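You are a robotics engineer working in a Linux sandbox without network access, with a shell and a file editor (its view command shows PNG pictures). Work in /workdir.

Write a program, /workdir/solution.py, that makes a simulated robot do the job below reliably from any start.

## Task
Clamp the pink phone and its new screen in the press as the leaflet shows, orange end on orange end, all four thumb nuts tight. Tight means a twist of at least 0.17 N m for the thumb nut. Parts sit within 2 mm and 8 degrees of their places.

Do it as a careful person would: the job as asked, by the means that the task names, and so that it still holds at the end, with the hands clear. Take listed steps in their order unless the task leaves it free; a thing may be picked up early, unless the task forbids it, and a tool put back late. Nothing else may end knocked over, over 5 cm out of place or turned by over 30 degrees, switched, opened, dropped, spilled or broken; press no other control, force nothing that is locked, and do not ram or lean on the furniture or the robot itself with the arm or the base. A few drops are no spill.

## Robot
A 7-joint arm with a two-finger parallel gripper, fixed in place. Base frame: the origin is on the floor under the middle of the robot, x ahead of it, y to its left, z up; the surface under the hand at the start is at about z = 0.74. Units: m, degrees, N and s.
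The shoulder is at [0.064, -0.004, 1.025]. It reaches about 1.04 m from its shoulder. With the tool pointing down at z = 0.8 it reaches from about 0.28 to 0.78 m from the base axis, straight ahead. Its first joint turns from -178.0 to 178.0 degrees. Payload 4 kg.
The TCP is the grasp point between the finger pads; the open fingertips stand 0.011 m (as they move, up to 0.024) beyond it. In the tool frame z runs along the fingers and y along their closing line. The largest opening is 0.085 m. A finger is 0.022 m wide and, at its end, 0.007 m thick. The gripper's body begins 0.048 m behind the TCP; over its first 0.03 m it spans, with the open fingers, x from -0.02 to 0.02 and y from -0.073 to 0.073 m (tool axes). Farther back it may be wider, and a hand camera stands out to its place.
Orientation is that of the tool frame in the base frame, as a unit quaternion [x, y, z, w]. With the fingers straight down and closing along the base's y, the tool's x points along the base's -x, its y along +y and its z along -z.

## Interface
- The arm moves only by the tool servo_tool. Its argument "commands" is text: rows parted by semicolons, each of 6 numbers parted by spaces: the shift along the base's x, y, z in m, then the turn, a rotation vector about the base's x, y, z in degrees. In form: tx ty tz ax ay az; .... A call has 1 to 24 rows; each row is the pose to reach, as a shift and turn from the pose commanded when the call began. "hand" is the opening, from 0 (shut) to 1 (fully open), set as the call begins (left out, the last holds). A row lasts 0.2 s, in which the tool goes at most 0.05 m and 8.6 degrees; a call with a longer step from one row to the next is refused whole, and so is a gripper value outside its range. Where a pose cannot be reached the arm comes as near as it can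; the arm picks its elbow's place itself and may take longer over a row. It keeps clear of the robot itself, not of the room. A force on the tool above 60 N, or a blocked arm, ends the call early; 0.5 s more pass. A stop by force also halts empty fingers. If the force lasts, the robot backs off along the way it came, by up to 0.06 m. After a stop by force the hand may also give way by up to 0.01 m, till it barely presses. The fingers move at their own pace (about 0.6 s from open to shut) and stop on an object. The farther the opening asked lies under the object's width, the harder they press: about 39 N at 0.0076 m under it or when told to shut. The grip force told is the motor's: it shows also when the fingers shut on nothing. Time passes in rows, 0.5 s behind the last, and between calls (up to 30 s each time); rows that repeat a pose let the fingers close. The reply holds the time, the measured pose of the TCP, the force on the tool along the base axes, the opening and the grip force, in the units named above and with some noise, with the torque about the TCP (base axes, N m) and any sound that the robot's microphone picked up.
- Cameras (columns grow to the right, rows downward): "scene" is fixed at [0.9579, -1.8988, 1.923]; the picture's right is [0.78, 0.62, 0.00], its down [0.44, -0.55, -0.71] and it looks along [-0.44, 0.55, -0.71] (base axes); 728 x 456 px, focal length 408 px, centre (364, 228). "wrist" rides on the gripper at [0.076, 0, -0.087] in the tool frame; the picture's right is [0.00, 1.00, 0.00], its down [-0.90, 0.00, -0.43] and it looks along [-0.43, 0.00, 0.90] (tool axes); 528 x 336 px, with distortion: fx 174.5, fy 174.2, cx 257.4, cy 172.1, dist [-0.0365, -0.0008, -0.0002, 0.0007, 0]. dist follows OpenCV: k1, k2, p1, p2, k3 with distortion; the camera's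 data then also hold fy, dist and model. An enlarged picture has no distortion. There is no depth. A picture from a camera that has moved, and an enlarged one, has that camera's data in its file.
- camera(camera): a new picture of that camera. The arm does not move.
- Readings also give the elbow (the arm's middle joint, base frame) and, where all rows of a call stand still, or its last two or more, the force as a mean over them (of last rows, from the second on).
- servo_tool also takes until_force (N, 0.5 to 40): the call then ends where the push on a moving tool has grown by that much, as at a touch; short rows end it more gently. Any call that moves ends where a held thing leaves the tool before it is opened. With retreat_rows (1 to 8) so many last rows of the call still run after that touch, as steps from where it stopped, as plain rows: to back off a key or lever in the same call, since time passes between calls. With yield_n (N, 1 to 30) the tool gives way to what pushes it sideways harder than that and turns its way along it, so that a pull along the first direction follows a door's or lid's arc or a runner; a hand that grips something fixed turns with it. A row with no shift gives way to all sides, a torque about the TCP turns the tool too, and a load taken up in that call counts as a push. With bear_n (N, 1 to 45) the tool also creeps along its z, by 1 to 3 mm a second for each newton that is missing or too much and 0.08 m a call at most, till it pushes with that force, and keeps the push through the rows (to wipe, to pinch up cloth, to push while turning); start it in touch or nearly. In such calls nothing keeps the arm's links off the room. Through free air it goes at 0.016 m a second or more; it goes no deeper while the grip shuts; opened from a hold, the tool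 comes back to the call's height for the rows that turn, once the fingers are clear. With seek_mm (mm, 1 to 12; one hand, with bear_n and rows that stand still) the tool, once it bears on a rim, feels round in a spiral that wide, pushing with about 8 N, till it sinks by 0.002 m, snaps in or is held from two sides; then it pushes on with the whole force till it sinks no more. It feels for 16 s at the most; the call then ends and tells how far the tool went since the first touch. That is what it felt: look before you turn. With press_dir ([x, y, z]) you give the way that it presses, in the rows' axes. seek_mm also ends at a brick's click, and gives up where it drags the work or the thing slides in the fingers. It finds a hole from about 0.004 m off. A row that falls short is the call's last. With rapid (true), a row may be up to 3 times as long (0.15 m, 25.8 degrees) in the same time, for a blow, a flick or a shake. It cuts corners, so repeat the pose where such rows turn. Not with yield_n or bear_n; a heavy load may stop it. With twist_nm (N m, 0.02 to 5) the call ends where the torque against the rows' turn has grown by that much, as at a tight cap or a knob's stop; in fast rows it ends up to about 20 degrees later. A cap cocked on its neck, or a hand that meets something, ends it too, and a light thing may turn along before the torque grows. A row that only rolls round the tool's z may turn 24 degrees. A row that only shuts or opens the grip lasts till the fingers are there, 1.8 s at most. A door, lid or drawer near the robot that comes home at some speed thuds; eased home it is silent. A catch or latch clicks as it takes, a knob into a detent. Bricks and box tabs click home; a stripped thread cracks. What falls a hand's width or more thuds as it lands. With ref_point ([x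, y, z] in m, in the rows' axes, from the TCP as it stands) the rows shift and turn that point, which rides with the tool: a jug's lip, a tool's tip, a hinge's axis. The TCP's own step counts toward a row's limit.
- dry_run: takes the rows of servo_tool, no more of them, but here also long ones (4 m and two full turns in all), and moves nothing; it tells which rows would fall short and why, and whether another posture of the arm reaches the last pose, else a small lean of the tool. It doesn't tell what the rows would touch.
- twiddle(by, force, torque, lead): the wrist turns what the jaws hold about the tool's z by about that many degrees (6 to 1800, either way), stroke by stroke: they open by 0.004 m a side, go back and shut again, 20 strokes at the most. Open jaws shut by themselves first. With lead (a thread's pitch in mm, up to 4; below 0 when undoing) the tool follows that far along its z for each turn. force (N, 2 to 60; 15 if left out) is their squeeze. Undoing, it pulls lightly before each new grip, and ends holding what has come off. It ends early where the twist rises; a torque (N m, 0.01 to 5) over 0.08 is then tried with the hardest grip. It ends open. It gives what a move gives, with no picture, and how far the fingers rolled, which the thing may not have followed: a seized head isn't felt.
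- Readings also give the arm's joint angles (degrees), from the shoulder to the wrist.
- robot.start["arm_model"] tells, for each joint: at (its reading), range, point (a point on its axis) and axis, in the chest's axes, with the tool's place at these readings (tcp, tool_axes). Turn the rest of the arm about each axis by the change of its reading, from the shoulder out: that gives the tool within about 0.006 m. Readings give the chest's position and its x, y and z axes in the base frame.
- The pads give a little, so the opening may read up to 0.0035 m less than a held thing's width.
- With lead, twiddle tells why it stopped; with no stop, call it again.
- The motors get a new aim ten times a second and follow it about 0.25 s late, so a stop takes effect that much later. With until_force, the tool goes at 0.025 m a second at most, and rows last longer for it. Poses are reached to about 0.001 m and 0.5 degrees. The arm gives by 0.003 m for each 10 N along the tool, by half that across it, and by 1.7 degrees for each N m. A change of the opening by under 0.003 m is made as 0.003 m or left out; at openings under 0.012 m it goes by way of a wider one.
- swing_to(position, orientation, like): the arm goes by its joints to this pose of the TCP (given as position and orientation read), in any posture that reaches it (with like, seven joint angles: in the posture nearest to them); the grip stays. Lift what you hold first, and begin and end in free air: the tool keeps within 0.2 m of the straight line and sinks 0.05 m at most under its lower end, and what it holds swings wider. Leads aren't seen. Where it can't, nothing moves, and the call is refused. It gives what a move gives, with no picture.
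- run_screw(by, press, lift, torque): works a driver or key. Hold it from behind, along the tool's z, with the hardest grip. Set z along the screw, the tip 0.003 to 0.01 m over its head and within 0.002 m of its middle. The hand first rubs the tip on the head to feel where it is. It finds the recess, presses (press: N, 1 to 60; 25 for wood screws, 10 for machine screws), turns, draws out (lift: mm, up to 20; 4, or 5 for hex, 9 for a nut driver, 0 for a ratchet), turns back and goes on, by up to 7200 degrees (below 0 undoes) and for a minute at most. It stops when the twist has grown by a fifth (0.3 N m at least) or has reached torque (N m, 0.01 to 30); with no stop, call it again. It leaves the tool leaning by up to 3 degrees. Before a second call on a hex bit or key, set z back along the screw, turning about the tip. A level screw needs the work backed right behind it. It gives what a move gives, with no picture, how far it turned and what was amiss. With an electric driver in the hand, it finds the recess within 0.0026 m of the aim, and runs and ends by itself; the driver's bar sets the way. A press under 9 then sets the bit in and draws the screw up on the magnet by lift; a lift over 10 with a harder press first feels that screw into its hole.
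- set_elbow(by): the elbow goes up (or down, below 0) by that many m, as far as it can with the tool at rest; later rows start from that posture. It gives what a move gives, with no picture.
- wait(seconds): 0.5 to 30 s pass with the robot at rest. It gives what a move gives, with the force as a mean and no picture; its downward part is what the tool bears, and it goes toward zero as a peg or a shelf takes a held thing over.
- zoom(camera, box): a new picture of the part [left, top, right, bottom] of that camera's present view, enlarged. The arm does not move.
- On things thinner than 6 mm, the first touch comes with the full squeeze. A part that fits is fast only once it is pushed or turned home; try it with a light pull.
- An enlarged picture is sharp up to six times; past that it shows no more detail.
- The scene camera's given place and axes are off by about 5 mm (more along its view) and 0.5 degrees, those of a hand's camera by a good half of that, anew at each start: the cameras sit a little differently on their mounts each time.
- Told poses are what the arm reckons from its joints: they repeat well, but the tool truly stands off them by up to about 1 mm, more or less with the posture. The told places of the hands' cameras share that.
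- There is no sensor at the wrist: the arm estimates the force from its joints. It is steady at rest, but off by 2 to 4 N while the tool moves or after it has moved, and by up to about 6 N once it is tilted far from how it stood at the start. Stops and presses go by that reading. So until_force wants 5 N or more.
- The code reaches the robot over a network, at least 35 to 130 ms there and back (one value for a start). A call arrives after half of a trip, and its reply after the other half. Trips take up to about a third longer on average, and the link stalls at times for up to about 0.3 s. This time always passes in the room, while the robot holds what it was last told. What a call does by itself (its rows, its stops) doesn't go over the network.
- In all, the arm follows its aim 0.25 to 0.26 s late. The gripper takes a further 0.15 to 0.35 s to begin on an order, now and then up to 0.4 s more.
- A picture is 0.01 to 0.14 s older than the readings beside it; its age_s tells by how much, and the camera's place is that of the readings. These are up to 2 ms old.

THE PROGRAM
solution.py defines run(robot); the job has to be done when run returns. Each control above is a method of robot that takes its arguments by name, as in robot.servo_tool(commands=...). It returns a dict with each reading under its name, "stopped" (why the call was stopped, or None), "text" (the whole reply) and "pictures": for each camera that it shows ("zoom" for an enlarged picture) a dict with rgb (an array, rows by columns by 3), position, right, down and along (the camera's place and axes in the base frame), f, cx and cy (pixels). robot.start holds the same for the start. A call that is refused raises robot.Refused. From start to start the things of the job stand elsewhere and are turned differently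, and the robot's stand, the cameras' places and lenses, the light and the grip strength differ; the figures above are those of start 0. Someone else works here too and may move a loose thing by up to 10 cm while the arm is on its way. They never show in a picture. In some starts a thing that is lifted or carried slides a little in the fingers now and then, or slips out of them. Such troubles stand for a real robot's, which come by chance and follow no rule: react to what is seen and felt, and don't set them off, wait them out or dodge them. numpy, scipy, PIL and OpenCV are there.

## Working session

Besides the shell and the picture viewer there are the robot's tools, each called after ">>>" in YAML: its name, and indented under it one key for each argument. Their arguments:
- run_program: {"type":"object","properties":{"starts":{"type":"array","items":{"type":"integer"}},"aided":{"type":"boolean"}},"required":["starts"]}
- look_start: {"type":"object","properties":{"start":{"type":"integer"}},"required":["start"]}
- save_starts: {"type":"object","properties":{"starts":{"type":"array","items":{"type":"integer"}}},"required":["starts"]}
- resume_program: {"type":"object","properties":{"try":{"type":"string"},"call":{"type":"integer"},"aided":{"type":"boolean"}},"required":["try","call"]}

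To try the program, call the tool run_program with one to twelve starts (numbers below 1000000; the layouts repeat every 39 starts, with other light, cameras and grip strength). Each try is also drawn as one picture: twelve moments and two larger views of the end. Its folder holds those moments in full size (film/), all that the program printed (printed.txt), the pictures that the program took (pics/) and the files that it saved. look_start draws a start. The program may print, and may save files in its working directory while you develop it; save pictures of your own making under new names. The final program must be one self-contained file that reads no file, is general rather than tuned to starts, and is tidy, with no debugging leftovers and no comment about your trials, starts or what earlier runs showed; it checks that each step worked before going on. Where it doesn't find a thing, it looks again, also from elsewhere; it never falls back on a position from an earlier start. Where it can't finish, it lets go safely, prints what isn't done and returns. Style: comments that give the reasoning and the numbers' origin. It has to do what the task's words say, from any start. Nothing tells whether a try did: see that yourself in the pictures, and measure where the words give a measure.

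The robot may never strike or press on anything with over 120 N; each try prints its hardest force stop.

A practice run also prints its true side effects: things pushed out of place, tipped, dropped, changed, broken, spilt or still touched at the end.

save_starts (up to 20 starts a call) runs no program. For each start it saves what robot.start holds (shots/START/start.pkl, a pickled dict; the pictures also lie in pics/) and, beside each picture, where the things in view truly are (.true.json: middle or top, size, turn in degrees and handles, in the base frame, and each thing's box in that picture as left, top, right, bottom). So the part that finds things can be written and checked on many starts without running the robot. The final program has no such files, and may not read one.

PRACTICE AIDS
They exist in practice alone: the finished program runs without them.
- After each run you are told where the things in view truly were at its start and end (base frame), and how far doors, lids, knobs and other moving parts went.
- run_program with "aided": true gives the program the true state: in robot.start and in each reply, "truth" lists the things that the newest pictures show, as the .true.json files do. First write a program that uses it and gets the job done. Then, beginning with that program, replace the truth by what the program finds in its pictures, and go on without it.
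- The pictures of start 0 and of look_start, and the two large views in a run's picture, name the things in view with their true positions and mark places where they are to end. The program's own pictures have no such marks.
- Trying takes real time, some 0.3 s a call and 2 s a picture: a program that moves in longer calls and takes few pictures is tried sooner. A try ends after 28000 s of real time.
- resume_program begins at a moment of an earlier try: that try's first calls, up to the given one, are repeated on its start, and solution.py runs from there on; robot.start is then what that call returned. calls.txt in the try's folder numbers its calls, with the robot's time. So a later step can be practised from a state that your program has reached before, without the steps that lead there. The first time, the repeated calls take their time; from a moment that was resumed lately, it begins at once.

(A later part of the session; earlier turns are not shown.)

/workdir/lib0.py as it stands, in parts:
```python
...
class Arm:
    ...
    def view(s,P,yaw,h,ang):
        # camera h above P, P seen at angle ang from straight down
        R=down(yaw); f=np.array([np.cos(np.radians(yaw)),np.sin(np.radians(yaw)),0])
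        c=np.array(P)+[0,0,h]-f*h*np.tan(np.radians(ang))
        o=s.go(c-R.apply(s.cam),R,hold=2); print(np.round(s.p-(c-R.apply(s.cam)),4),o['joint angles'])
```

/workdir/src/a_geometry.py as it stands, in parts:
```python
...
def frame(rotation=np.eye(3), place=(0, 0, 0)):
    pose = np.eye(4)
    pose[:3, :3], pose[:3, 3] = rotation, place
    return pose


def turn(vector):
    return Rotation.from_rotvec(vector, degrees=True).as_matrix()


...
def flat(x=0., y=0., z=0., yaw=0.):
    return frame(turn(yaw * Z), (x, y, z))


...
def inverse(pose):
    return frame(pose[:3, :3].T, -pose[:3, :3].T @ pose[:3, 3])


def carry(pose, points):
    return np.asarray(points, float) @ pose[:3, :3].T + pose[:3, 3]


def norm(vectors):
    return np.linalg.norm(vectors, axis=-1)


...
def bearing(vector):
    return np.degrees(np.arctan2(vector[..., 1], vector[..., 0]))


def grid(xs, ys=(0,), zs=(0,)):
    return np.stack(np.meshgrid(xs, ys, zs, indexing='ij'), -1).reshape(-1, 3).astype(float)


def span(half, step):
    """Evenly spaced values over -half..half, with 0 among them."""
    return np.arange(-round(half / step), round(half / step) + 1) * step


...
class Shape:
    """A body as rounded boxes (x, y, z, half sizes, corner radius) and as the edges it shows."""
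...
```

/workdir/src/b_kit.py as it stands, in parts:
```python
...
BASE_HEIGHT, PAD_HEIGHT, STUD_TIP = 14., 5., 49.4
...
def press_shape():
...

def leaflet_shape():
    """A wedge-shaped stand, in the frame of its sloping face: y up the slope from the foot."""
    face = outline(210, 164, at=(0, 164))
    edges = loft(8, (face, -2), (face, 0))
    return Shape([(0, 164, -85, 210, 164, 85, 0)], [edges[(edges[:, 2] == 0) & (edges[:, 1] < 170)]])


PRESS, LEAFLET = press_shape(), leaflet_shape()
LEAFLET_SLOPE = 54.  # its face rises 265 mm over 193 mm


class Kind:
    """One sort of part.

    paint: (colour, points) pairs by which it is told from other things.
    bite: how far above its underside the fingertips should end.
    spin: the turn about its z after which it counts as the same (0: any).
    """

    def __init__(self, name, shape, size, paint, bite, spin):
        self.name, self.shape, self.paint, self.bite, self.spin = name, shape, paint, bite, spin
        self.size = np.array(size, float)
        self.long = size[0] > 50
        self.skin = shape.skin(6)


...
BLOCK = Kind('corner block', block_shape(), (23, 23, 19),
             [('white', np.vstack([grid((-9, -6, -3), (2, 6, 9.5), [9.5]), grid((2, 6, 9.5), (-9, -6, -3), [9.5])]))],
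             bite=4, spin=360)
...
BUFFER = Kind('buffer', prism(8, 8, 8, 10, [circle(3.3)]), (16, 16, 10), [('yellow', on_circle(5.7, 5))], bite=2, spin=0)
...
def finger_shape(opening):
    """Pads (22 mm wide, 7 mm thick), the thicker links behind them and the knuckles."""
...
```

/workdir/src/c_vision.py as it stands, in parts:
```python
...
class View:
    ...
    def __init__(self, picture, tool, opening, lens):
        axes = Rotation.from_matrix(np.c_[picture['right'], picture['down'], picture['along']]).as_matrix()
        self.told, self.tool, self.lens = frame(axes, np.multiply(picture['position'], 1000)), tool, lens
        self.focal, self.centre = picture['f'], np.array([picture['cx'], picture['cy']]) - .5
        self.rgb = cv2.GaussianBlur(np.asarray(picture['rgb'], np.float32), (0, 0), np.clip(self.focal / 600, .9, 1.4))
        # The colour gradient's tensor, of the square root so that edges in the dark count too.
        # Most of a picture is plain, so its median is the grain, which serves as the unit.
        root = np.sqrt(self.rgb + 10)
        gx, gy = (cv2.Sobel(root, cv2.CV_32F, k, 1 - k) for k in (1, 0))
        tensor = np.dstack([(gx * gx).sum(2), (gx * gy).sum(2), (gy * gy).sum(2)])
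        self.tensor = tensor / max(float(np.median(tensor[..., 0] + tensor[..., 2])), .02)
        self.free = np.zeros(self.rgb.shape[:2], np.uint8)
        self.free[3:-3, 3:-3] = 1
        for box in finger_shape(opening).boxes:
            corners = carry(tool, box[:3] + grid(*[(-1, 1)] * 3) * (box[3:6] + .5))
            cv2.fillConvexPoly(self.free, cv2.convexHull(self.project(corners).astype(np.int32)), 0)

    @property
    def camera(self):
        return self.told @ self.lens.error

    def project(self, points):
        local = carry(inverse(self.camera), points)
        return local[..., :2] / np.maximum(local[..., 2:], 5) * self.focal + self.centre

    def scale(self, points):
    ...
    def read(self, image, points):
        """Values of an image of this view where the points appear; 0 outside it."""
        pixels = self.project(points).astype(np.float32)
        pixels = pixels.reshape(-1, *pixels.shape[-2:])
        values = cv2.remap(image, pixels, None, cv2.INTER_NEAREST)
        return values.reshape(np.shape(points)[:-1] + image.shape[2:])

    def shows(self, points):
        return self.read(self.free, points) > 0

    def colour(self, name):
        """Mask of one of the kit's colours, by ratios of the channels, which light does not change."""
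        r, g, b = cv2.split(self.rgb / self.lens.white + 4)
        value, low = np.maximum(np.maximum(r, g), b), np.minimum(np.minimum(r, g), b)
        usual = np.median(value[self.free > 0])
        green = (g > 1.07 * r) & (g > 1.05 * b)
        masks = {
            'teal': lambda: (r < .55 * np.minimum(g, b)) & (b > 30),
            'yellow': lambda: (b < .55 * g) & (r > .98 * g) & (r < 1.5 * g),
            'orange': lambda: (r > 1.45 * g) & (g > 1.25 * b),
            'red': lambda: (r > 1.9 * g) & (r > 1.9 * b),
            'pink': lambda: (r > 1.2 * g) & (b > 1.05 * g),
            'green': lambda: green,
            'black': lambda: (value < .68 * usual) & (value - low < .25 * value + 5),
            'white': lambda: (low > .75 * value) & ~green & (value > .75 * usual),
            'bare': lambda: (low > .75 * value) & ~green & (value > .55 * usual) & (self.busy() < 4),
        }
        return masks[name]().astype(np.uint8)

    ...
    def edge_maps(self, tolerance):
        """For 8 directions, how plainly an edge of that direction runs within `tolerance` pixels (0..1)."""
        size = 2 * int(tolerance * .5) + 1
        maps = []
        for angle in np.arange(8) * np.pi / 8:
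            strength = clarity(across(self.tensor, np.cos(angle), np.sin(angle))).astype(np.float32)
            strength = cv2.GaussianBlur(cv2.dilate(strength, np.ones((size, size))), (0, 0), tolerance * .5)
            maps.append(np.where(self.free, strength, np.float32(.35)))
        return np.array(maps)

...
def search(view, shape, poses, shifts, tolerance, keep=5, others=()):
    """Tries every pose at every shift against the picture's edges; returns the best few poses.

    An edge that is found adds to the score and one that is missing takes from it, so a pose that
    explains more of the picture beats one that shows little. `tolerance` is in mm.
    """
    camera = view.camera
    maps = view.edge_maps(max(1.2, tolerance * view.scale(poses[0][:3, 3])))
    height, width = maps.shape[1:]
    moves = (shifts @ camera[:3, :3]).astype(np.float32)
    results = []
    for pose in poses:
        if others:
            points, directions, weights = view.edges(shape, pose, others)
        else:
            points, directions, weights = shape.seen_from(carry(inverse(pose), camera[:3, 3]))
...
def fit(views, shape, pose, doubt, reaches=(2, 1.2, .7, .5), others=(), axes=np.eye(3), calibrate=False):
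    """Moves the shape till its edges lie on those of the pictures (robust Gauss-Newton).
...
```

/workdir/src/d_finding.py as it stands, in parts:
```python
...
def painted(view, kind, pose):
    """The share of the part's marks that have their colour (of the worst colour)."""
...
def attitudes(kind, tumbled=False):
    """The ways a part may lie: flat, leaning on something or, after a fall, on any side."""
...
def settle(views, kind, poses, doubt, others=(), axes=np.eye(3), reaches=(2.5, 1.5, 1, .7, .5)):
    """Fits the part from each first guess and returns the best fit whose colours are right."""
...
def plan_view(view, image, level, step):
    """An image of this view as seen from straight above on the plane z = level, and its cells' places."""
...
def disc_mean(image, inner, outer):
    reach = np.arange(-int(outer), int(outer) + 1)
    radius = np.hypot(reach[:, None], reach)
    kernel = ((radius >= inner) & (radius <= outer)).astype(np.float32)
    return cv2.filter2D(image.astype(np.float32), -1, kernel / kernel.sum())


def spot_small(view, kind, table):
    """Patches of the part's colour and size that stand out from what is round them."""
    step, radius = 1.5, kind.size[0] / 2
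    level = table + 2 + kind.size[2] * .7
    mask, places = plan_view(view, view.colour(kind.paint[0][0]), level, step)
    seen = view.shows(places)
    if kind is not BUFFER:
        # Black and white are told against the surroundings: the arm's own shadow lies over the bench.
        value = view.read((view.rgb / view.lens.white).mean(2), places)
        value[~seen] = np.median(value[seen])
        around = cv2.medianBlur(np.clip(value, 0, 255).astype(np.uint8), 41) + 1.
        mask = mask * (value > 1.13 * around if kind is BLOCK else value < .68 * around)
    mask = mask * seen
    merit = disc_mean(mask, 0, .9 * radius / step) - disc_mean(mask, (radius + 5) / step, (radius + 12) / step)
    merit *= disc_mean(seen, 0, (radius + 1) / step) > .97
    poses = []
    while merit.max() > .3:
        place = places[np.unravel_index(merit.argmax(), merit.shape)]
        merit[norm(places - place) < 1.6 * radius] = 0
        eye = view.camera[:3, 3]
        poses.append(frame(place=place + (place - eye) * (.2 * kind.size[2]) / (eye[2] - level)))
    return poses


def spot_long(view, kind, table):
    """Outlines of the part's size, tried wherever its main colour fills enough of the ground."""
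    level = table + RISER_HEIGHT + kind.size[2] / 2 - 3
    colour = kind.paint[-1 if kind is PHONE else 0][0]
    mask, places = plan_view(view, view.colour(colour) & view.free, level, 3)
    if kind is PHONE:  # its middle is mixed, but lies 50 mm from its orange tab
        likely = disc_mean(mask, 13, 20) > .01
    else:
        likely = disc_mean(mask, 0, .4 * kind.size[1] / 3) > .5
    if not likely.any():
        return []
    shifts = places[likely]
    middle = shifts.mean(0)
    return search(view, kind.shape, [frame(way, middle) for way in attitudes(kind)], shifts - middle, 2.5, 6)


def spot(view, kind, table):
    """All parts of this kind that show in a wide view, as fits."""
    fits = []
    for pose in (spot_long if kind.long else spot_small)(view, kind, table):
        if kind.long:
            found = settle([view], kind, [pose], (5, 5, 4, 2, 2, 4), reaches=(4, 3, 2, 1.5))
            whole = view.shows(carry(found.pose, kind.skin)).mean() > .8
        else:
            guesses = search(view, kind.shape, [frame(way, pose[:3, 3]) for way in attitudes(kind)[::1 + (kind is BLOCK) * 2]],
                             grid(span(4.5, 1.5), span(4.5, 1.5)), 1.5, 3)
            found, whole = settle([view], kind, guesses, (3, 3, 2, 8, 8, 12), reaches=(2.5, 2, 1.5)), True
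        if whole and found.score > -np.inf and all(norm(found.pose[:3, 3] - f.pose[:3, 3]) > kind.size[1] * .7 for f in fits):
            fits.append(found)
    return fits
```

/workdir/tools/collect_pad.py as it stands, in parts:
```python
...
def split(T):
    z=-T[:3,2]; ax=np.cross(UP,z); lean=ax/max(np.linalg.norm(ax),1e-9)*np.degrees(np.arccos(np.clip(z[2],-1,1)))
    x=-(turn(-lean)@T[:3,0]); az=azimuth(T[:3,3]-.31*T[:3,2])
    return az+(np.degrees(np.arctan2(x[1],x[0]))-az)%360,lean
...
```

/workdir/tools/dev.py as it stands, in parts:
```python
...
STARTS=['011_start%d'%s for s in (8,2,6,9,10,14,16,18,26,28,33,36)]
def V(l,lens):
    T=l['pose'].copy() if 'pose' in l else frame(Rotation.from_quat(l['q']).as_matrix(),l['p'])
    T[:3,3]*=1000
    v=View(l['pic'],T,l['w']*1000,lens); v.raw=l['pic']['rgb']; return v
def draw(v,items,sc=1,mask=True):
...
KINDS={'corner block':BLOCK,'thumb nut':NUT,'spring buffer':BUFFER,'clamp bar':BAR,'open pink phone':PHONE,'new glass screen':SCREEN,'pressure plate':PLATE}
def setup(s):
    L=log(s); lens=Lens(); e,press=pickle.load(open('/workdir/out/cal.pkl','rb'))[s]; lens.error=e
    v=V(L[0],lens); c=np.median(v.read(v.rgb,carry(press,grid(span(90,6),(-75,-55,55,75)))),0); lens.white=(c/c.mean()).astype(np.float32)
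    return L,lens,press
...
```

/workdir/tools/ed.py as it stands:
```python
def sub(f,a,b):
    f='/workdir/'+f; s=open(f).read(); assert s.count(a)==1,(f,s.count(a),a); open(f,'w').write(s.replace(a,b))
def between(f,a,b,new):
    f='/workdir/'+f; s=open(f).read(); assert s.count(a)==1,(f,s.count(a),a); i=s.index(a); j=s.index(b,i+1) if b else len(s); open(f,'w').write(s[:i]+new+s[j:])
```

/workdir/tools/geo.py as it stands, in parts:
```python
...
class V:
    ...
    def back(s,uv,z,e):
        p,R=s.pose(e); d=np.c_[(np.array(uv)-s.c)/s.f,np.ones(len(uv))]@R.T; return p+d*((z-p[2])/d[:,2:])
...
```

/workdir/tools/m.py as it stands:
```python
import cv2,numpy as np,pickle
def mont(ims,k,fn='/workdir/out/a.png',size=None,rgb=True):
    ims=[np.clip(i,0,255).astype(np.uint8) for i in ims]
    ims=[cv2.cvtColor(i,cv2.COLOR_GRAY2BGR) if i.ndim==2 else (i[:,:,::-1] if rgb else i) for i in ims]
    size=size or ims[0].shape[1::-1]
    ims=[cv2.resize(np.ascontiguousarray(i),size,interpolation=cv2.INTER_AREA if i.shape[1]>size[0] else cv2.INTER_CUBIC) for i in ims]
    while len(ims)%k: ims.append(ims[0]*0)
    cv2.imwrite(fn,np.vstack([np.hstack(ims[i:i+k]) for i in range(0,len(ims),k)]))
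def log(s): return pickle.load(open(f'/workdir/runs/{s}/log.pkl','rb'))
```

View /workdir/out/a.png

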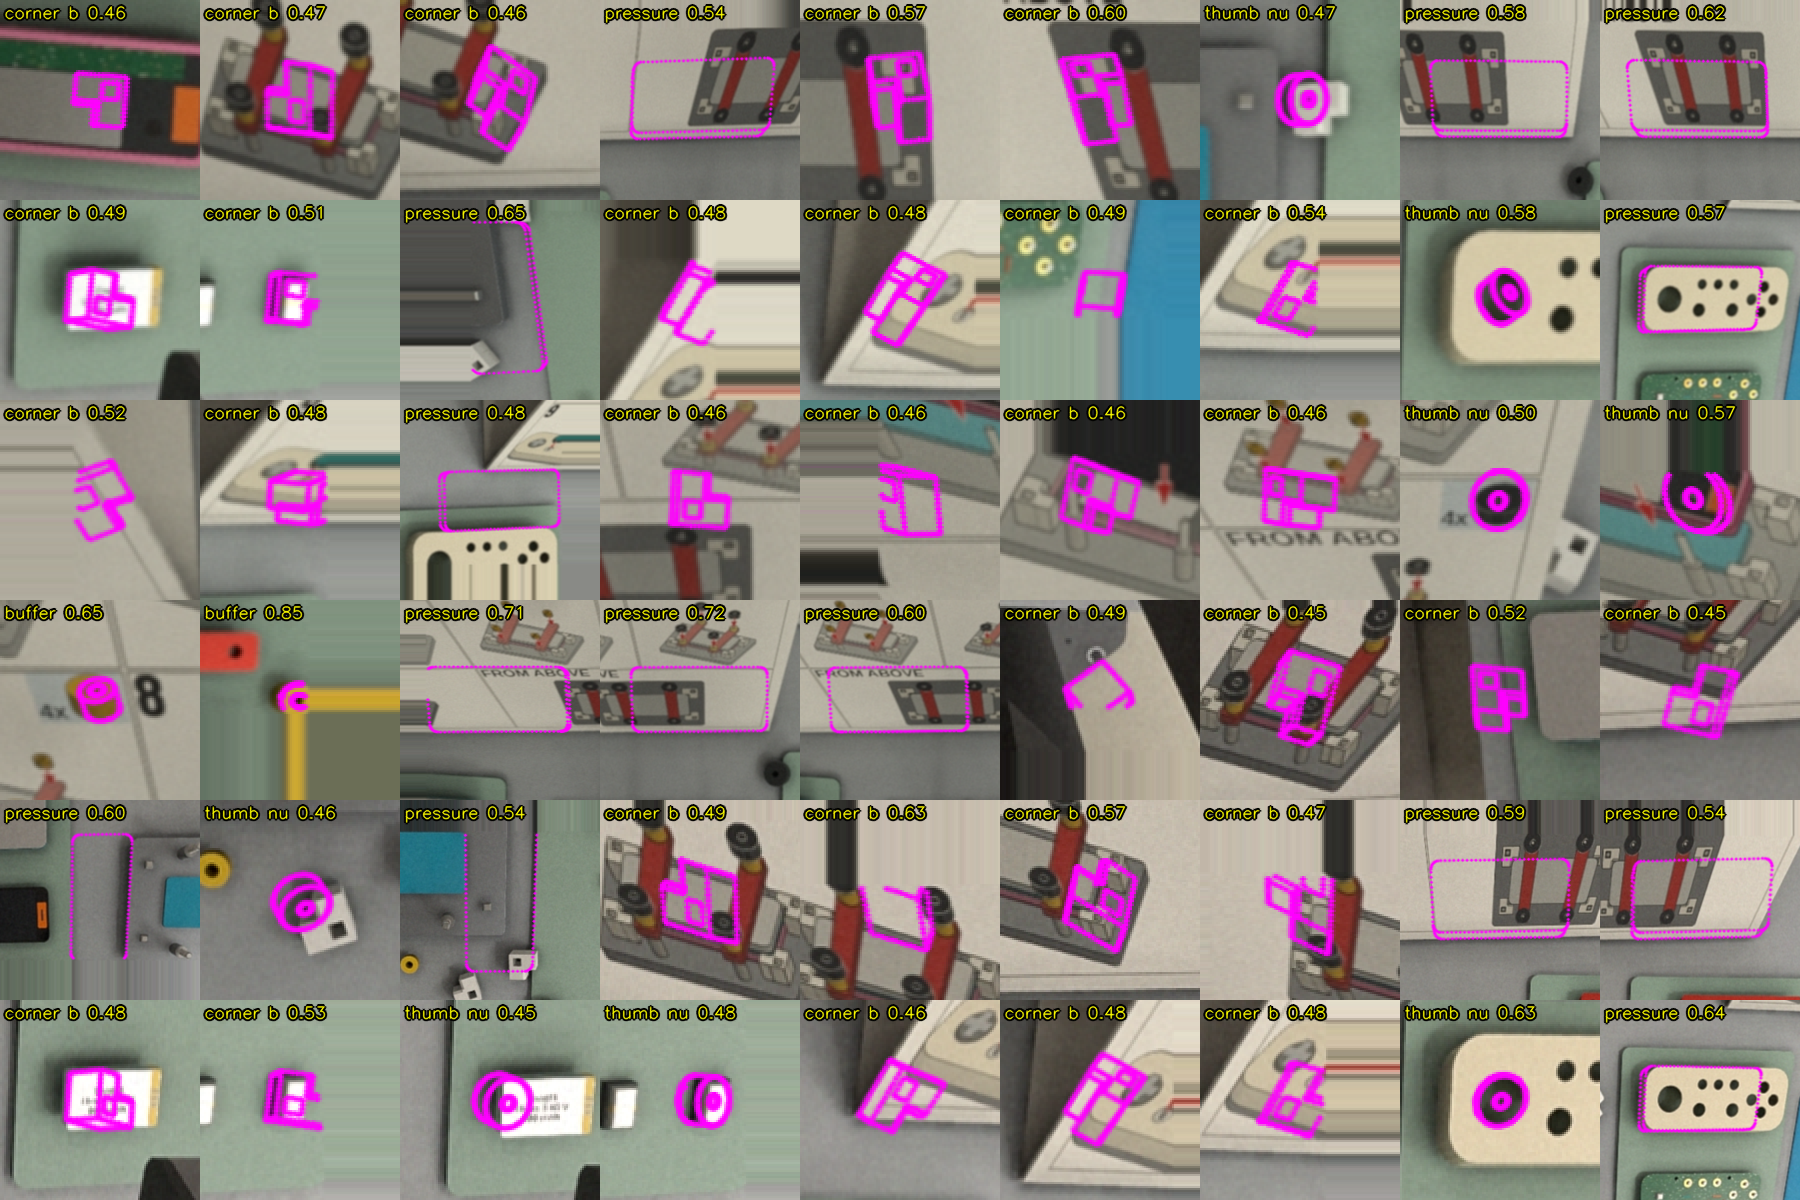

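```bash
cd /workdir/tools; python3 - <<'E'
from ed import *
between('src/c_vision.py',"        self.free = np.zeros(","    @property",'''        self.free = np.zeros(self.rgb.shape[:2], np.uint8)
        self.free[3:-3, 3:-3] = 1
        self.known = {}
        for box in finger_shape(opening).boxes:
            self.hide(carry(tool, box[:3] + grid(*[(-1, 1)] * 3) * (box[3:6] + .5)))

    def hide(self, corners):
        """Leaves out of account what the convex body with these corners covers."""
        corners = corners[carry(inverse(self.camera), corners)[:, 2] > 5]
        if len(corners):
            cv2.fillConvexPoly(self.free, cv2.convexHull(self.project(corners).astype(np.int32)), 0)
        self.known = {}

''')
sub('src/c_vision.py','''        r, g, b = cv2.split(''','''        if name in self.known:
            return self.known[name]
        r, g, b = cv2.split(''')
sub('src/c_vision.py',"        return masks[name]().astype(np.uint8)","        return self.known.setdefault(name, masks[name]().astype(np.uint8))")
sub('src/c_vision.py',"        size = 2 * int(tolerance * .5) + 1\n","        tolerance = round(2 * tolerance) / 2\n        if tolerance in self.known:\n            return self.known[tolerance]\n        size = 2 * int(tolerance * .5) + 1\n")
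sub('src/c_vision.py',"        return np.array(maps)","        return self.known.setdefault(tolerance, np.array(maps))")
sub('src/c_vision.py',"max(1.2, tolerance * view","max(1.5, tolerance * view")
sub('src/b_kit.py','''LEAFLET_SLOPE = 54.  # its face rises 265 mm over 193 mm
''','''LEAFLET_SLOPE = frame(turn(54 * X))  # its face rises 265 mm over 193 mm
LEAFLET_WEDGE = carry(inverse(LEAFLET_SLOPE), np.vstack(
    [grid((-210, 210), [193 * t], (0, 265 * t)) for t in np.linspace(0, 1, 6)]))
''')
between('src/d_finding.py',"def spot_small","def spot_long",'''def spot_small(view, kind, table):
    """Patches of the part's colour and size that stand out from what is round them, with how well they do."""
    step, radius, eye = 1.5, kind.size[0] / 2, view.camera[:3, 3]
    level = table + 2 + kind.size[2] * .7
    mask, places = plan_view(view, view.colour(kind.paint[0][0]), level, step)
    seen = view.shows(places)
    if kind is not BUFFER:
        # Black and white are told against the surroundings: the arm's own shadow lies over the bench.
        value = view.read((view.rgb / view.lens.white).mean(2), places)
        value[~seen] = np.median(value[seen])
        around = cv2.medianBlur(np.clip(value, 0, 255).astype(np.uint8), 41) + 1.
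        mask = mask * (value > 1.13 * around if kind is BLOCK else value < .68 * around)
    mask = mask * seen
    merit = disc_mean(mask, 0, .9 * radius / step) - disc_mean(mask, (radius + 5) / step, (radius + 12) / step)
    merit *= disc_mean(seen, 0, (radius + 2) / step) > .95
    patches = []
    while merit.max() > .35 and len(patches) < 8:
        place = places[np.unravel_index(merit.argmax(), merit.shape)]
        patches.append((merit.max(), place + (place - eye) * .2 * kind.size[2] / (eye[2] - level)))
        merit[norm(places - place) < 1.6 * radius] = 0
    return patches


''')
between('src/d_finding.py',"def spot(",None,'''def spot(view, kind, table):
    """What looks like a part of this kind in a wide view, as (likeness from 0 to 1, pose)."""
    seen = []
    if kind.long:
        for pose in spot_long(view, kind, table):
            found = settle([view], kind, [pose], (5, 5, 4, 2, 2, 4), reaches=(4, 3, 2, 1.5))
            whole = view.shows(carry(found.pose, kind.skin)).mean()
            seen.append((found.support * whole * painted(view, kind, found.pose) ** .5, found.pose))
    else:
        for merit, place in spot_small(view, kind, table):
            poses = [frame(way, place) for way in attitudes(kind)[:36]]
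            guesses = search(view, kind.shape, poses, grid(span(4.5, 1.5), span(4.5, 1.5)), 1.5, 2)
            found = settle([view], kind, guesses, (3, 3, 2, 10, 10, 12), reaches=(3, 2, 1.5))
            seen.append((found.support * min(1, merit / .7) ** .5, frame(found.pose[:3, :3], place)))
    return [(likeness, pose) for likeness, pose in seen if likeness > .45]


def spot_press(view, table):
    """The empty press, by its teal pad; None if there is none."""
    mask, places = plan_view(view, view.colour('teal') & view.free, table + BASE_HEIGHT + PAD_HEIGHT, 2)
    for contour in cv2.findContours(mask, cv2.RETR_EXTERNAL, cv2.CHAIN_APPROX_NONE)[0]:
        points = places[contour[:, 0, 1], contour[:, 0, 0], :2].astype(np.float32)
        middle, (length, width), yaw = cv2.minAreaRect(points)
        if length < width:
            length, width, yaw = width, length, yaw + 90
        if abs(length - 100) < 16 and abs(width - 48) < 12:
            pose = flat(*middle, table + BASE_HEIGHT, yaw)
            return pose if pose[:2, 1] @ pose[:2, 3] > 0 else pose @ flat(yaw=180)
    return None


def spot_leaflets(view, press):
    """The leaflet behind the press and any beside it: they stand loose, so the hand has to miss them."""
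    foot = press @ flat(0, 160, -BASE_HEIGHT)
    shifts = grid(span(750, 5), span(60, 5)) @ press[:3, :3].T
    poses = [foot @ flat(yaw=yaw) @ LEAFLET_SLOPE for yaw in span(10, 2)]
    fits = [fit([view], LEAFLET, pose, (10, 10, .1, .1, .1, 3), (8, 6, 4, 3))
            for pose in search(view, LEAFLET, poses, shifts, 4, 30)]
    leaflets = []
    for found in sorted(fits, key=lambda found: -found.score):
        # Paper lies inside a true outline, and the darker bench in front of it.
        sheet = carry(found.pose, grid(span(200, 10), (8, 20)))
        bench = carry(found.pose @ inverse(LEAFLET_SLOPE), grid(span(200, 10), (-12, -6)))
        shown = view.shows(sheet) & view.shows(bench)
        brighter = view.read(view.rgb, sheet).sum(1) > 1.08 * view.read(view.rgb, bench).sum(1)
        if shown.sum() > 10 and brighter[shown].mean() > .75 and found.support > .6 \\
                and all(norm(found.pose[:3, 3] - other[:3, 3]) > 400 for other in leaflets):
            leaflets.append(found.pose)
    return leaflets
''')
E
cat > t_leaf.py <<'E'
from dev import *
ims=[]; out={}
for s in STARTS:
    L,lens,press=setup(s); t0=time.time(); ls=[]
    for i in (0,6,7):
        v=V(L[i],lens); l=spot_leaflets(v,press); ls.append(l)
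        if len(ims)<12: ims.append(draw(v,[(LEAFLET,p) for p in l]))
    f=lambda p:(carry(inverse(press),p[:3,3])[:2].round().astype(int).tolist(),round(bearing(p[:3,0])-bearing(press[:3,0])))
    print(s,round(time.time()-t0,1),[[f(p) for p in l] for l in ls],[f(flat(*np.array(t['centre'])*1000,t['yaw'])@flat(0,-96.5)) for t in L[-1]['things'] if 'leaflet' in t['name']])
    out[s]=ls[0]+[p for p in ls[2] if carry(inverse(press),p[:3,3])[0]>400]
pickle.dump(out,open('../out/leaf.pkl','wb'))
mont(ims,3)
E
python3 t_leaf.py
```

```text
011_start8 0.7 [[([-119, 155], 0)], [], []] [([-112, 150], 0)]
011_start2 0.7 [[([15, 161], 2)], [], []] [([20, 159], 2)]
011_start6 0.7 [[([6, 159], 0)], [], []] [([2, 158], 0)]
011_start9 0.7 [[([-14, 163], 1)], [([359, 120], 1)], []] [([-9, 161], 1)]
011_start10 0.7 [[([7, 160], 0)], [], []] [([0, 159], 0)]
011_start14 0.7 [[([0, 152], -1)], [([360, 120], 1)], []] []
011_start16 0.7 [[([12, 165], 0)], [], [([9, 164], 0)]] []
011_start18 0.7 [[([-27, 168], 1)], [([-24, 167], 1)], []] [([-21, 164], 1)]
011_start26 0.7 [[([7, 161], 1)], [([369, 121], 1)], []] []
011_start28 0.7 [[([33, 164], -1)], [([371, 120], 1)], []] []
011_start33 0.7 [[([-2, 160], 0), ([666, 160], 0)], [([7, 160], 0)], []] [([1, 158], 0)]
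011_start36 0.7 [[([-16, 158], 2)], [], []] []
```

View /workdir/out/a.png

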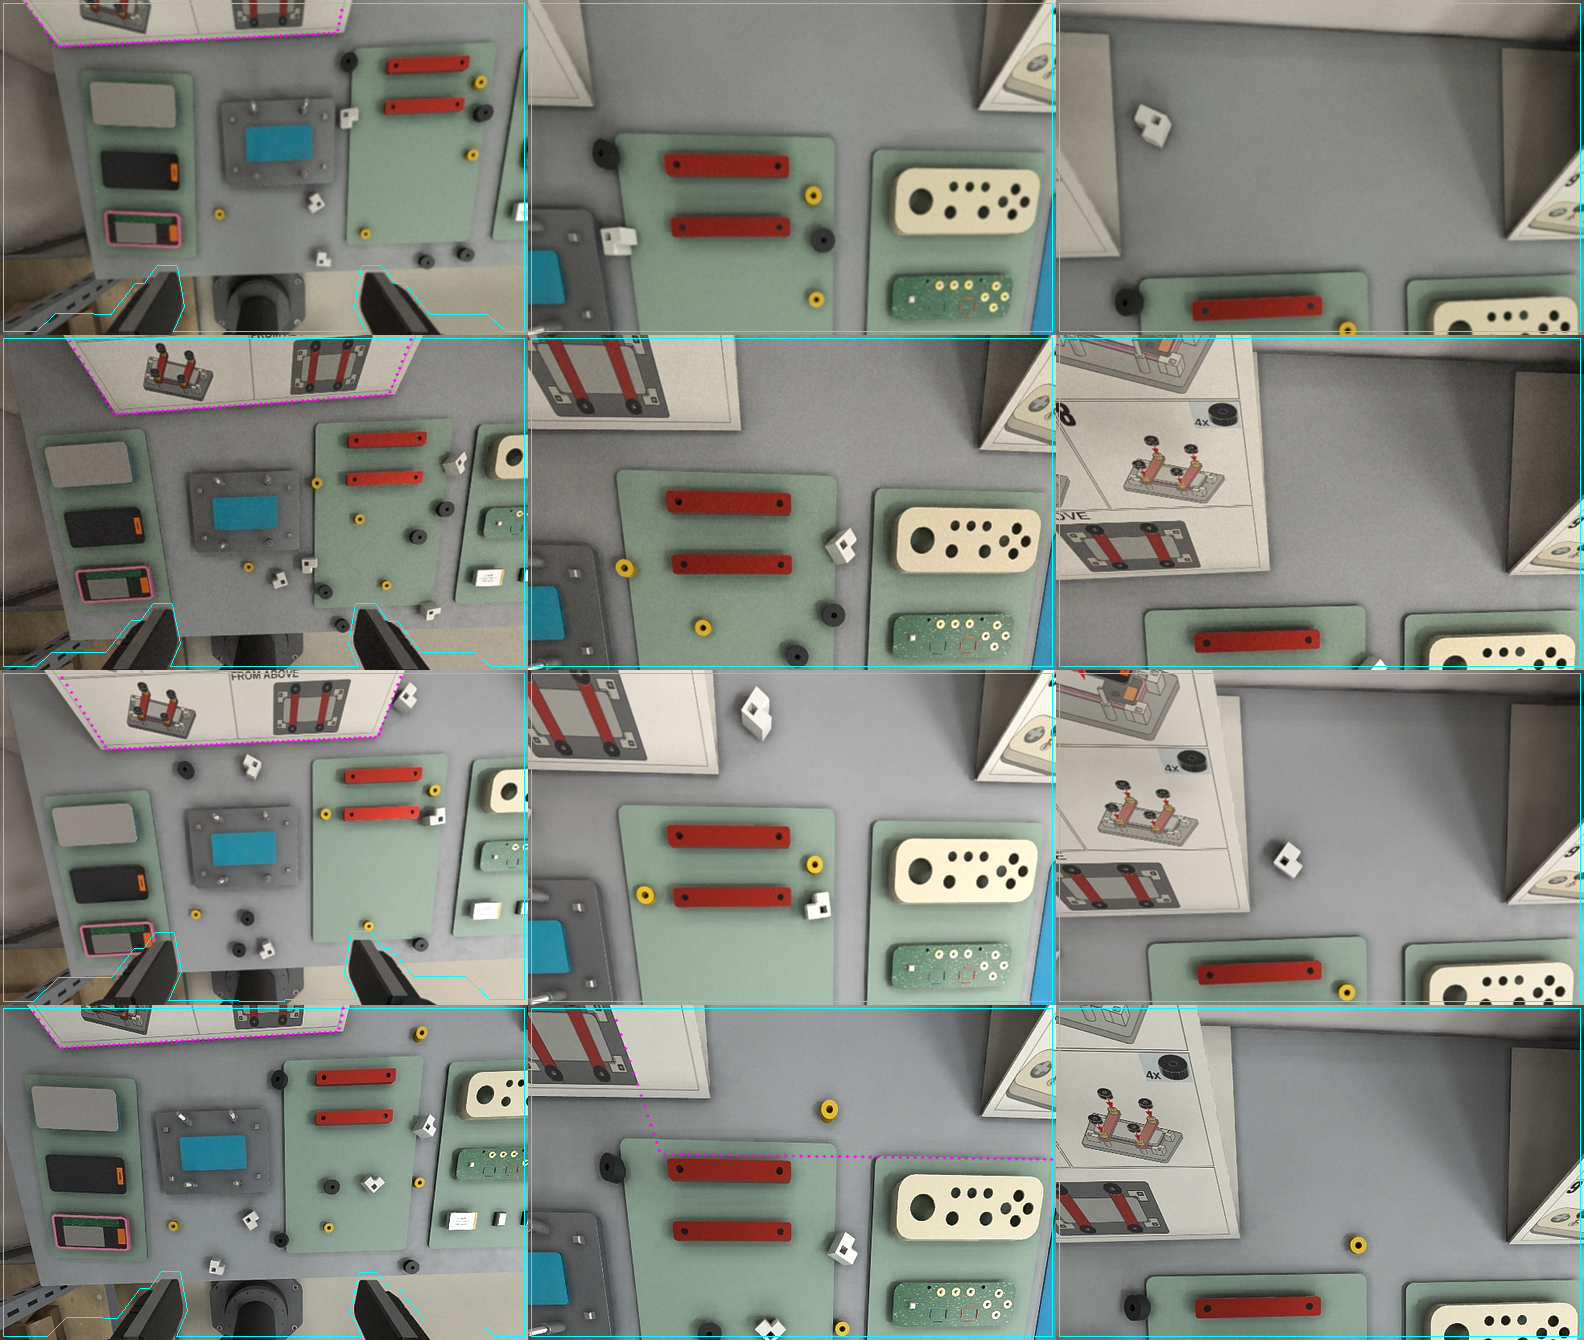

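```bash
cd /workdir/tools; python3 - <<'E'
from ed import *
between('src/b_kit.py',"def leaflet_shape","class Kind",'''PRESS = press_shape()
LEAFLET_DEPTH, LEAFLET_HEIGHT = 193., 265.  # a leaflet is the sloping face of a wedge


''')
between('src/d_finding.py',"def spot_leaflets",None,'''def spot_leaflets(views, press):
    """The leaflets behind the work, as (half width, pose of the middle of the foot).

    They stand loose, so the hand has to miss them. A foot is a long straight line with bright
    paper behind it and darker bench before it; lines printed on the paper lie further back.
    """
    ws, us, lines = span(800, 2), np.arange(110, 240, 2), []
    for yaw in span(8, .5):
        line = press @ flat(z=-BASE_HEIGHT, yaw=yaw)
        places = carry(line, grid(ws, us)).reshape(len(ws), len(us), 3)
        before, behind = places - 3.5 * line[:3, 1], places + 3.5 * line[:3, 1]
        votes, looks = np.zeros((2, len(ws), len(us)), np.float32)
        for view in views:
            shown = view.shows(before) & view.shows(behind)
            brighter = view.read(view.rgb[..., 0], behind) > 1.15 * view.read(view.rgb[..., 0], before)
            votes += shown & brighter & (view.read(view.colour('white'), behind) > 0)
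            looks += shown
        lines.append((line, (votes > .4 * looks).astype(np.float32)))
    leaflets = []
    while True:
        fill = np.array([cv2.blur(foot, (3, 61), borderType=cv2.BORDER_CONSTANT) for _, foot in lines])
        longer = np.array([cv2.blur(foot, (3, 201), borderType=cv2.BORDER_CONSTANT) for _, foot in lines])
        if fill.max() < .6:
            return leaflets
        k, i, j = np.unravel_index(((fill >= .6) * (fill + longer + 2 - us / 150)).argmax(), fill.shape)
        line, foot = lines[k]
        # A small part in front of the foot may break the line for up to 40 mm.
        run = cv2.morphologyEx(cv2.morphologyEx(foot[:, j:j + 1], cv2.MORPH_OPEN, np.ones((9, 1))),
                               cv2.MORPH_CLOSE, np.ones((21, 1)))[:, 0] > 0
        run[max(0, i - 10):i + 11] = True
        pieces = np.cumsum(~run)
        low, high = ws[run & (pieces == pieces[i])][[0, -1]]
        leaflets.append(((high - low) / 2 + 1, line @ flat((low + high) / 2, us[j])))
        for _, foot in lines:
            foot[(ws > low - 80) & (ws < high + 80)] = 0


def leaflet_body(half, foot):
    """A tilted box that holds the whole wedge, as (shape, pose)."""
    slope, length = np.degrees(np.arctan2(LEAFLET_HEIGHT, LEAFLET_DEPTH)), np.hypot(LEAFLET_HEIGHT, LEAFLET_DEPTH)
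    return Shape([(0, 0, 0, half, length / 2, 85, 0)]), foot @ frame(turn(slope * X)) @ flat(0, length / 2, -85)


def leaflet_corners(half, foot):
    return carry(foot, np.vstack([grid((-half, half), [LEAFLET_DEPTH * t], (0, LEAFLET_HEIGHT * t))
                                  for t in np.linspace(0, 1, 12)]))
''')
E
cat > t_leaf.py <<'E'
from dev import *
ims=[]; out={}
for s in STARTS:
    L,lens,press=setup(s); t0=time.time()
    vs=[V(l,lens) for l in L[1:8]]; ls=spot_leaflets(vs,press)
    f=lambda h,p:(carry(inverse(press)@p,[[-h,0,0],[h,0,0]])[:,:2].round().astype(int).ravel().tolist())
    print(s,round(time.time()-t0,1),[f(*l) for l in ls],[f(210,flat(*np.array(t['centre'])*1000,t['yaw'])@flat(0,-96.5)) for t in L[-1]['things'] if 'leaflet' in t['name']])
    out[s]=ls; v=vs[6]
    for l in ls: v.hide(leaflet_corners(*l))
    ims.append(draw(v,[]))
pickle.dump(out,open('../out/leaf.pkl','wb'))
mont(ims,4,size=(396,252))
E
python3 t_leaf.py
```

```text
011_start8 2.3 [[-327, 154, 97, 154], [363, 124, 553, 128], [173, 137, 285, 139]] [[-322, 150, 98, 149]]
011_start2 3.4 [[-191, 157, 231, 168], [375, 123, 549, 126]] [[-190, 151, 230, 166]]
011_start6 2.5 [[-212, 162, 212, 158], [363, 124, 553, 124]] [[-208, 159, 212, 156]]
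011_start9 2.6 [[-220, 160, 200, 168], [363, 124, 525, 127]] [[-219, 158, 201, 165]]
011_start10 3.1 [[-217, 160, 209, 160], [363, 124, 535, 124]] [[-210, 159, 210, 159]]
011_start14 2.4 [[-218, 156, 206, 148], [363, 124, 551, 124]] []
011_start16 2.4 [[-205, 166, 217, 166], [362, 125, 546, 127]] []
011_start18 2.3 [[-234, 166, 186, 170], [390, 122, 546, 126]] [[-231, 160, 189, 167]]
011_start26 2.4 [[-207, 155, 215, 166], [363, 126, 551, 126]] []
011_start28 2.7 [[-183, 169, 239, 158], [361, 122, 549, 126]] []
011_start33 2.3 [[-215, 160, 209, 160], [361, 122, 541, 125]] [[-209, 158, 211, 158]]
011_start36 2.6 [[-235, 154, 189, 165], [362, 123, 550, 125]] []
```

View /workdir/out/a.png

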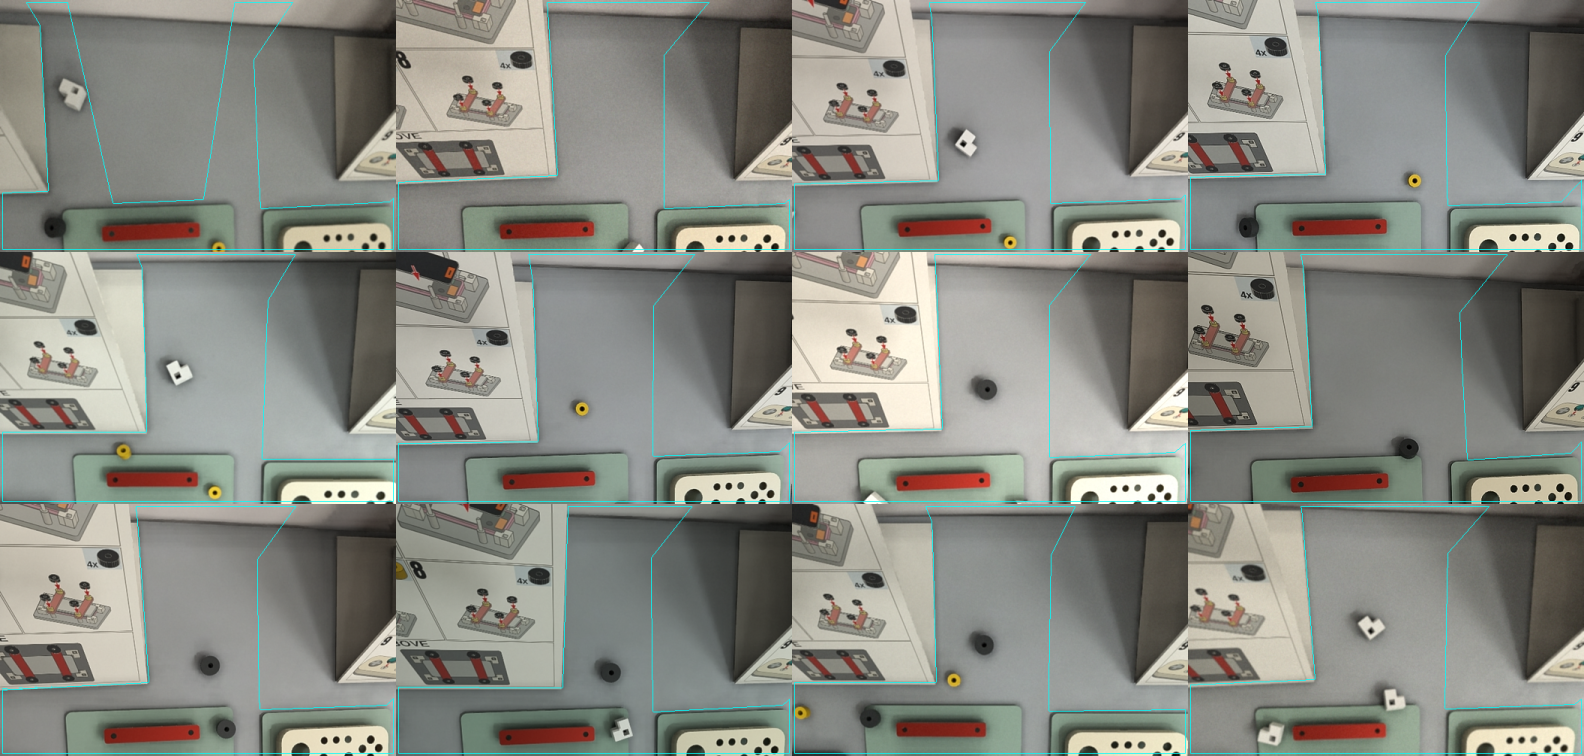

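```bash
cd /workdir/tools; python3 - <<'E'
from ed import *
between('src/d_finding.py',"        before, behind = places","        lines.append",'''        votes, looks = np.zeros((2, len(ws), len(us)), np.float32)
        for view in views:
            layers = np.dstack([view.rgb[..., 0], view.colour('white'), view.colour('green'), view.free])
            paper, bench, nearer = (view.read(layers, places + by * line[:3, 1]) for by in (3.5, -3.5, -11))
            shown = paper[..., 3] * nearer[..., 3]
            brighter = paper[..., 0] > 1.13 * np.maximum(bench[..., 0], nearer[..., 0])
            votes += shown * brighter * paper[..., 1] * (1 - nearer[..., 2])
            looks += shown
''')
E
python3 t_leaf.py
cat > t_spot.py <<'E'
from dev import *
import collections
R=collections.defaultdict(list); T=collections.defaultdict(float); leaf=pickle.load(open('../out/leaf.pkl','rb'))
for s in STARTS[int(sys.argv[1]):int(sys.argv[2])]:
    L,lens,press=setup(s); vs=[V(l,lens) for l in L[1:8]]
    for v in vs:
        for l in leaf[s]: v.hide(leaflet_corners(*l))
    line=s[9:]+': '
    for kind in KINDS.values():
        t0=time.time(); c=sorted([x for v in vs for x in spot(v,kind,740)],key=lambda x:-x[0]); T[kind.name]+=time.time()-t0; keep=[]
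        for a,p in c:
            if all(norm(p[:2,3]-q[:2,3])>.8*kind.size[1] for _,q in keep): keep.append((a,p))
        n={BAR:2}.get(kind,1 if kind.long else 4); th=[np.array(t['centre'])*1000 for t in L[-1]['things'] if KINDS.get(t['name']) is kind]
        e=[min([norm(p[:2,3]-t[:2]) for t in th]+[99]) for a,p in keep[:n]]
        line+=f"{kind.name[-5:]} {keep[min(n,len(keep))-1][0] if keep else 0:.2f}/{keep[n][0] if len(keep)>n else 0:.2f} e{max(e+[0]):.0f}{'' if len(th)==n else '?'}{'' if len(keep)>=n else ' SHORT'} | "
    print(line)
print(dict(T))
E
(python3 t_spot.py 0 6 > ../out/s1.txt & python3 t_spot.py 6 12 > ../out/s2.txt; wait; cat ../out/s1.txt ../out/s2.txt)
```

```text
011_start8 2.7 [[-327, 154, 97, 154], [475, 156, 557, 163]] [[-322, 150, 98, 149]]
011_start2 2.4 [[-191, 157, 231, 168], [472, 156, 554, 162]] [[-190, 151, 230, 166]]
011_start6 2.1 [[-212, 162, 212, 158], [477, 154, 559, 161]] [[-208, 159, 212, 156]]
011_start9 2.0 [[-220, 160, 200, 168], [468, 157, 550, 162]] [[-219, 158, 201, 165]]
011_start10 2.0 [[-217, 160, 209, 160]] [[-210, 159, 210, 159]]
011_start14 1.9 [[-216, 156, 206, 148], [480, 156, 566, 163]] []
011_start16 2.0 [[-205, 166, 217, 166], [476, 158, 548, 163]] []
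011_start18 1.9 [[-234, 166, 186, 170], [478, 156, 558, 162]] [[-231, 160, 189, 167]]
011_start26 2.2 [[-208, 158, 214, 166], [476, 157, 560, 162]] []
011_start28 2.0 [[-183, 169, 239, 158], [474, 156, 556, 162]] []
011_start33 2.1 [[-215, 160, 209, 160]] [[-209, 158, 211, 158]]
011_start36 2.0 [[-235, 154, 187, 165], [475, 156, 557, 163]] []
8: block 0.66/0.50 e6 | b nut 0.79/0.58 e5 | uffer 0.77/0.00 e3 | p bar 0.86/0.00 e3 | phone 0.79/0.00 e1 | creen 0.96/0.00 e1 | plate 0.97/0.51 e2 | 
2: block 0.80/0.46 e7 | b nut 0.86/0.63 e7 | uffer 0.84/0.00 e2 | p bar 0.90/0.00 e2 | phone 0.89/0.00 e1 | creen 0.98/0.00 e1 | plate 0.86/0.51 e3 | 
6: block 0.79/0.48 e5 | b nut 0.84/0.63 e4 | uffer 0.83/0.00 e5 | p bar 0.89/0.00 e2 | phone 0.63/0.00 e1 | creen 0.98/0.00 e2 | plate 0.97/0.58 e2 | 
9: block 0.60/0.49 e7 | b nut 0.89/0.58 e5 | uffer 0.88/0.00 e5 | p bar 0.92/0.00 e1 | phone 0.84/0.00 e4 | creen 1.00/0.00 e1 | plate 0.95/0.55 e0 | 
10: block 0.74/0.51 e8 | b nut 0.75/0.69 e4 | uffer 0.75/0.00 e3 | p bar 0.87/0.00 e2 | phone 0.67/0.00 e2 | creen 0.93/0.00 e2 | plate 0.87/0.51 e2 | 
14: block 0.77/0.52 e7 | b nut 0.89/0.62 e99? | uffer 0.88/0.00 e2 | p bar 0.92/0.00 e2 | phone 0.78/0.00 e1 | creen 0.99/0.00 e1 | plate 0.97/0.56 e1 | 
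{'corner block': 13.509591817855835, 'thumb nut': 8.991417646408081, 'buffer': 2.2686994075775146, 'clamp bar': 3.7092089653015137, 'phone': 8.401050329208374, 'screen': 4.698387622833252, 'pressure plate': 19.87774395942688}
16: block 0.77/0.00 e4 | b nut 0.85/0.62 e5 | uffer 0.78/0.00 e8 | p bar 0.86/0.00 e2 | phone 0.88/0.00 e0 | creen 0.98/0.00 e1 | plate 0.88/0.54 e2 | 
18: block 0.83/0.50 e7 | b nut 0.89/0.63 e6 | uffer 0.90/0.00 e3 | p bar 0.94/0.00 e2 | phone 0.83/0.00 e1 | creen 0.99/0.00 e2 | plate 0.99/0.57 e1 | 
26: block 0.75/0.53 e4 | b nut 0.87/0.59 e99? | uffer 0.86/0.00 e3 | p bar 0.91/0.00 e2 | phone 0.85/0.00 e1 | creen 0.99/0.00 e1 | plate 0.94/0.68 e2 | 
28: block 0.79/0.49 e7 | b nut 0.90/0.62 e99? | uffer 0.82/0.00 e3 | p bar 0.91/0.00 e2 | phone 0.75/0.00 e1 | creen 0.99/0.00 e1 | plate 0.93/0.47 e2 | 
33: block 0.78/0.49 e5 | b nut 0.86/0.70 e5 | uffer 0.84/0.00 e3 | p bar 0.89/0.00 e3 | phone 0.76/0.00 e5 | creen 0.99/0.00 e3 | plate 0.97/0.57 e2 | 
36: block 0.69/0.46 e10 | b nut 0.79/0.60 e4 | uffer 0.73/0.00 e2 | p bar 0.85/0.00 e3 | phone 0.84/0.00 e1 | creen 0.96/0.00 e0 | plate 0.85/0.48 e1 | 
{'corner block': 13.385539531707764, 'thumb nut': 8.70811152458191, 'buffer': 2.102883815765381, 'clamp bar': 3.382560968399048, 'phone': 8.297496795654297, 'screen': 4.577411890029907, 'pressure plate': 17.801146745681763}
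```

```bash
cd /workdir/tools
python3 - <<'E'
from dev import *
d=pickle.load(open('../shots/0/start.pkl','rb')); print([k for k in d]); print(d['arm_model'])
R=[]
for s in range(39):
    d=pickle.load(open(f'../shots/{s}/start.pkl','rb')); p=np.array(d['position'])*1000
    R.append([*d['chest position'],bearing(p-[60,0,0]),norm(p[:2]-[60,0]),p[2],*d['arm_model']['joints'][1]['point']] if isinstance(d['arm_model'],dict) and 'joints' in d['arm_model'] else [*d['chest position'],bearing(p-[60,0,0]),norm(p[:2]-[60,0]),p[2]])
np.set_printoptions(precision=3); print(np.percentile(R,[0,10,50,90,100],axis=0))
E
grep -m3 -A3 "twiddle" ../runs/009_start0/calls.txt | cut -c1-300; grep "^tw" ../runs/009_start0/printed.txt | cut -c1-420 | head -4
```

```text
['stopped', 'text', 'time_s', 'position', 'orientation', 'contact_force', 'ft_torque', 'grip_width', 'gripper_force', 'joint angles', 'elbow', 'chest position', 'chest axes', 'pictures', 'arm_model']
{'at': [41.33, 25.56, -7.51, 85.16, 3.46, 69.49, 130.67], 'range': [[-175.0, 175.0], [-126.0, 126.0], [-175.0, 175.0], [2.0, 145.0], [-175.0, 175.0], [-117.0, 117.0], [-175.0, 175.0]], 'point': [[0.06, 0.0, -0.1284], [0.0635, -0.004, 0.0], [0.1359, 0.0511, 0.1898], [0.1993, 0.1153, 0.38], [0.3218, 0.2676, 0.3073], [0.3864, 0.343, 0.2703], [0.3863, 0.3431, 0.1028]], 'axis': [[0.0, 0.0, 1.0], [-0.6604, 0.7509, 0.0], [-0.3239, -0.2849, -0.9022], [-0.7433, 0.6666, 0.0564], [-0.6106, -0.7104, 0.3501], [-0.7584, 0.6518, -0.0002], [-0.0003, -0.0001, 1.0]], 'slides': [False, False, False, False, False, False, False], 'tcp': [0.3863, 0.3431, -0.0392], 'tool_axes': [[-1.0, 0.0001, -0.0003], [0.0001, 1.0, 0.0001], [0.0003, 0.0001, -1.0]]}
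[[  -0.      -0.       1.024  -14.632  362.371  985.5  ]
 [  -0.      -0.       1.025  -11.124  396.31   998.62 ]
 [   0.       0.       1.025   38.992  437.185 1038.6  ]
 [   0.       0.       1.025   82.854  491.906 1083.4  ]
 [   0.       0.       1.025  105.959  498.777 1089.8  ]]
280 403.9 s twiddle
281 403.9 s zoom
282 474.6 s twiddle
283 474.7 s zoom
284 511.2 s twiddle
285 511.3 s zoom
286 522.4 s twiddle
287 522.4 s zoom
tw  [0.3762, 0.4545, 0.8268] [1.0, -0.9, 1.5] [-0.03, -0.04, -0.12] 0.0353 0.0 [] {'mean force': [1.05, -0.96, 1.51], 'fingers rolled': 900.0, 'strokes': 6}
tw  [0.3764, 0.4547, 0.8252] [0.1, -0.3, 1.6] [0.0, 0.16, 0.14] 0.0353 0.0 [] {'mean force': [0.1, -0.44, 1.51], 'fingers rolled': 900.0, 'strokes': 6}
tw the twist at the wrist rose to the torqu [0.3769, 0.4552, 0.8248] [-0.2, -0.8, 1.5] [-0.07, 0.0, 0.0] 0.0353 0.0 [] {'mean force': [-0.18, -0.74, 1.43], 'fingers rolled': 219.0, 'strokes': 4}
tw the twist at the wrist rose to the torqu [0.3768, 0.4553, 0.8249] [0.4, -0.1, 0.7] [-0.06, 0.26, -0.01] 0.0353 0.0 [] {'mean force': [0.43, -0.12, 0.69], 'fingers rolled': 0.0, 'strokes': 2}
```

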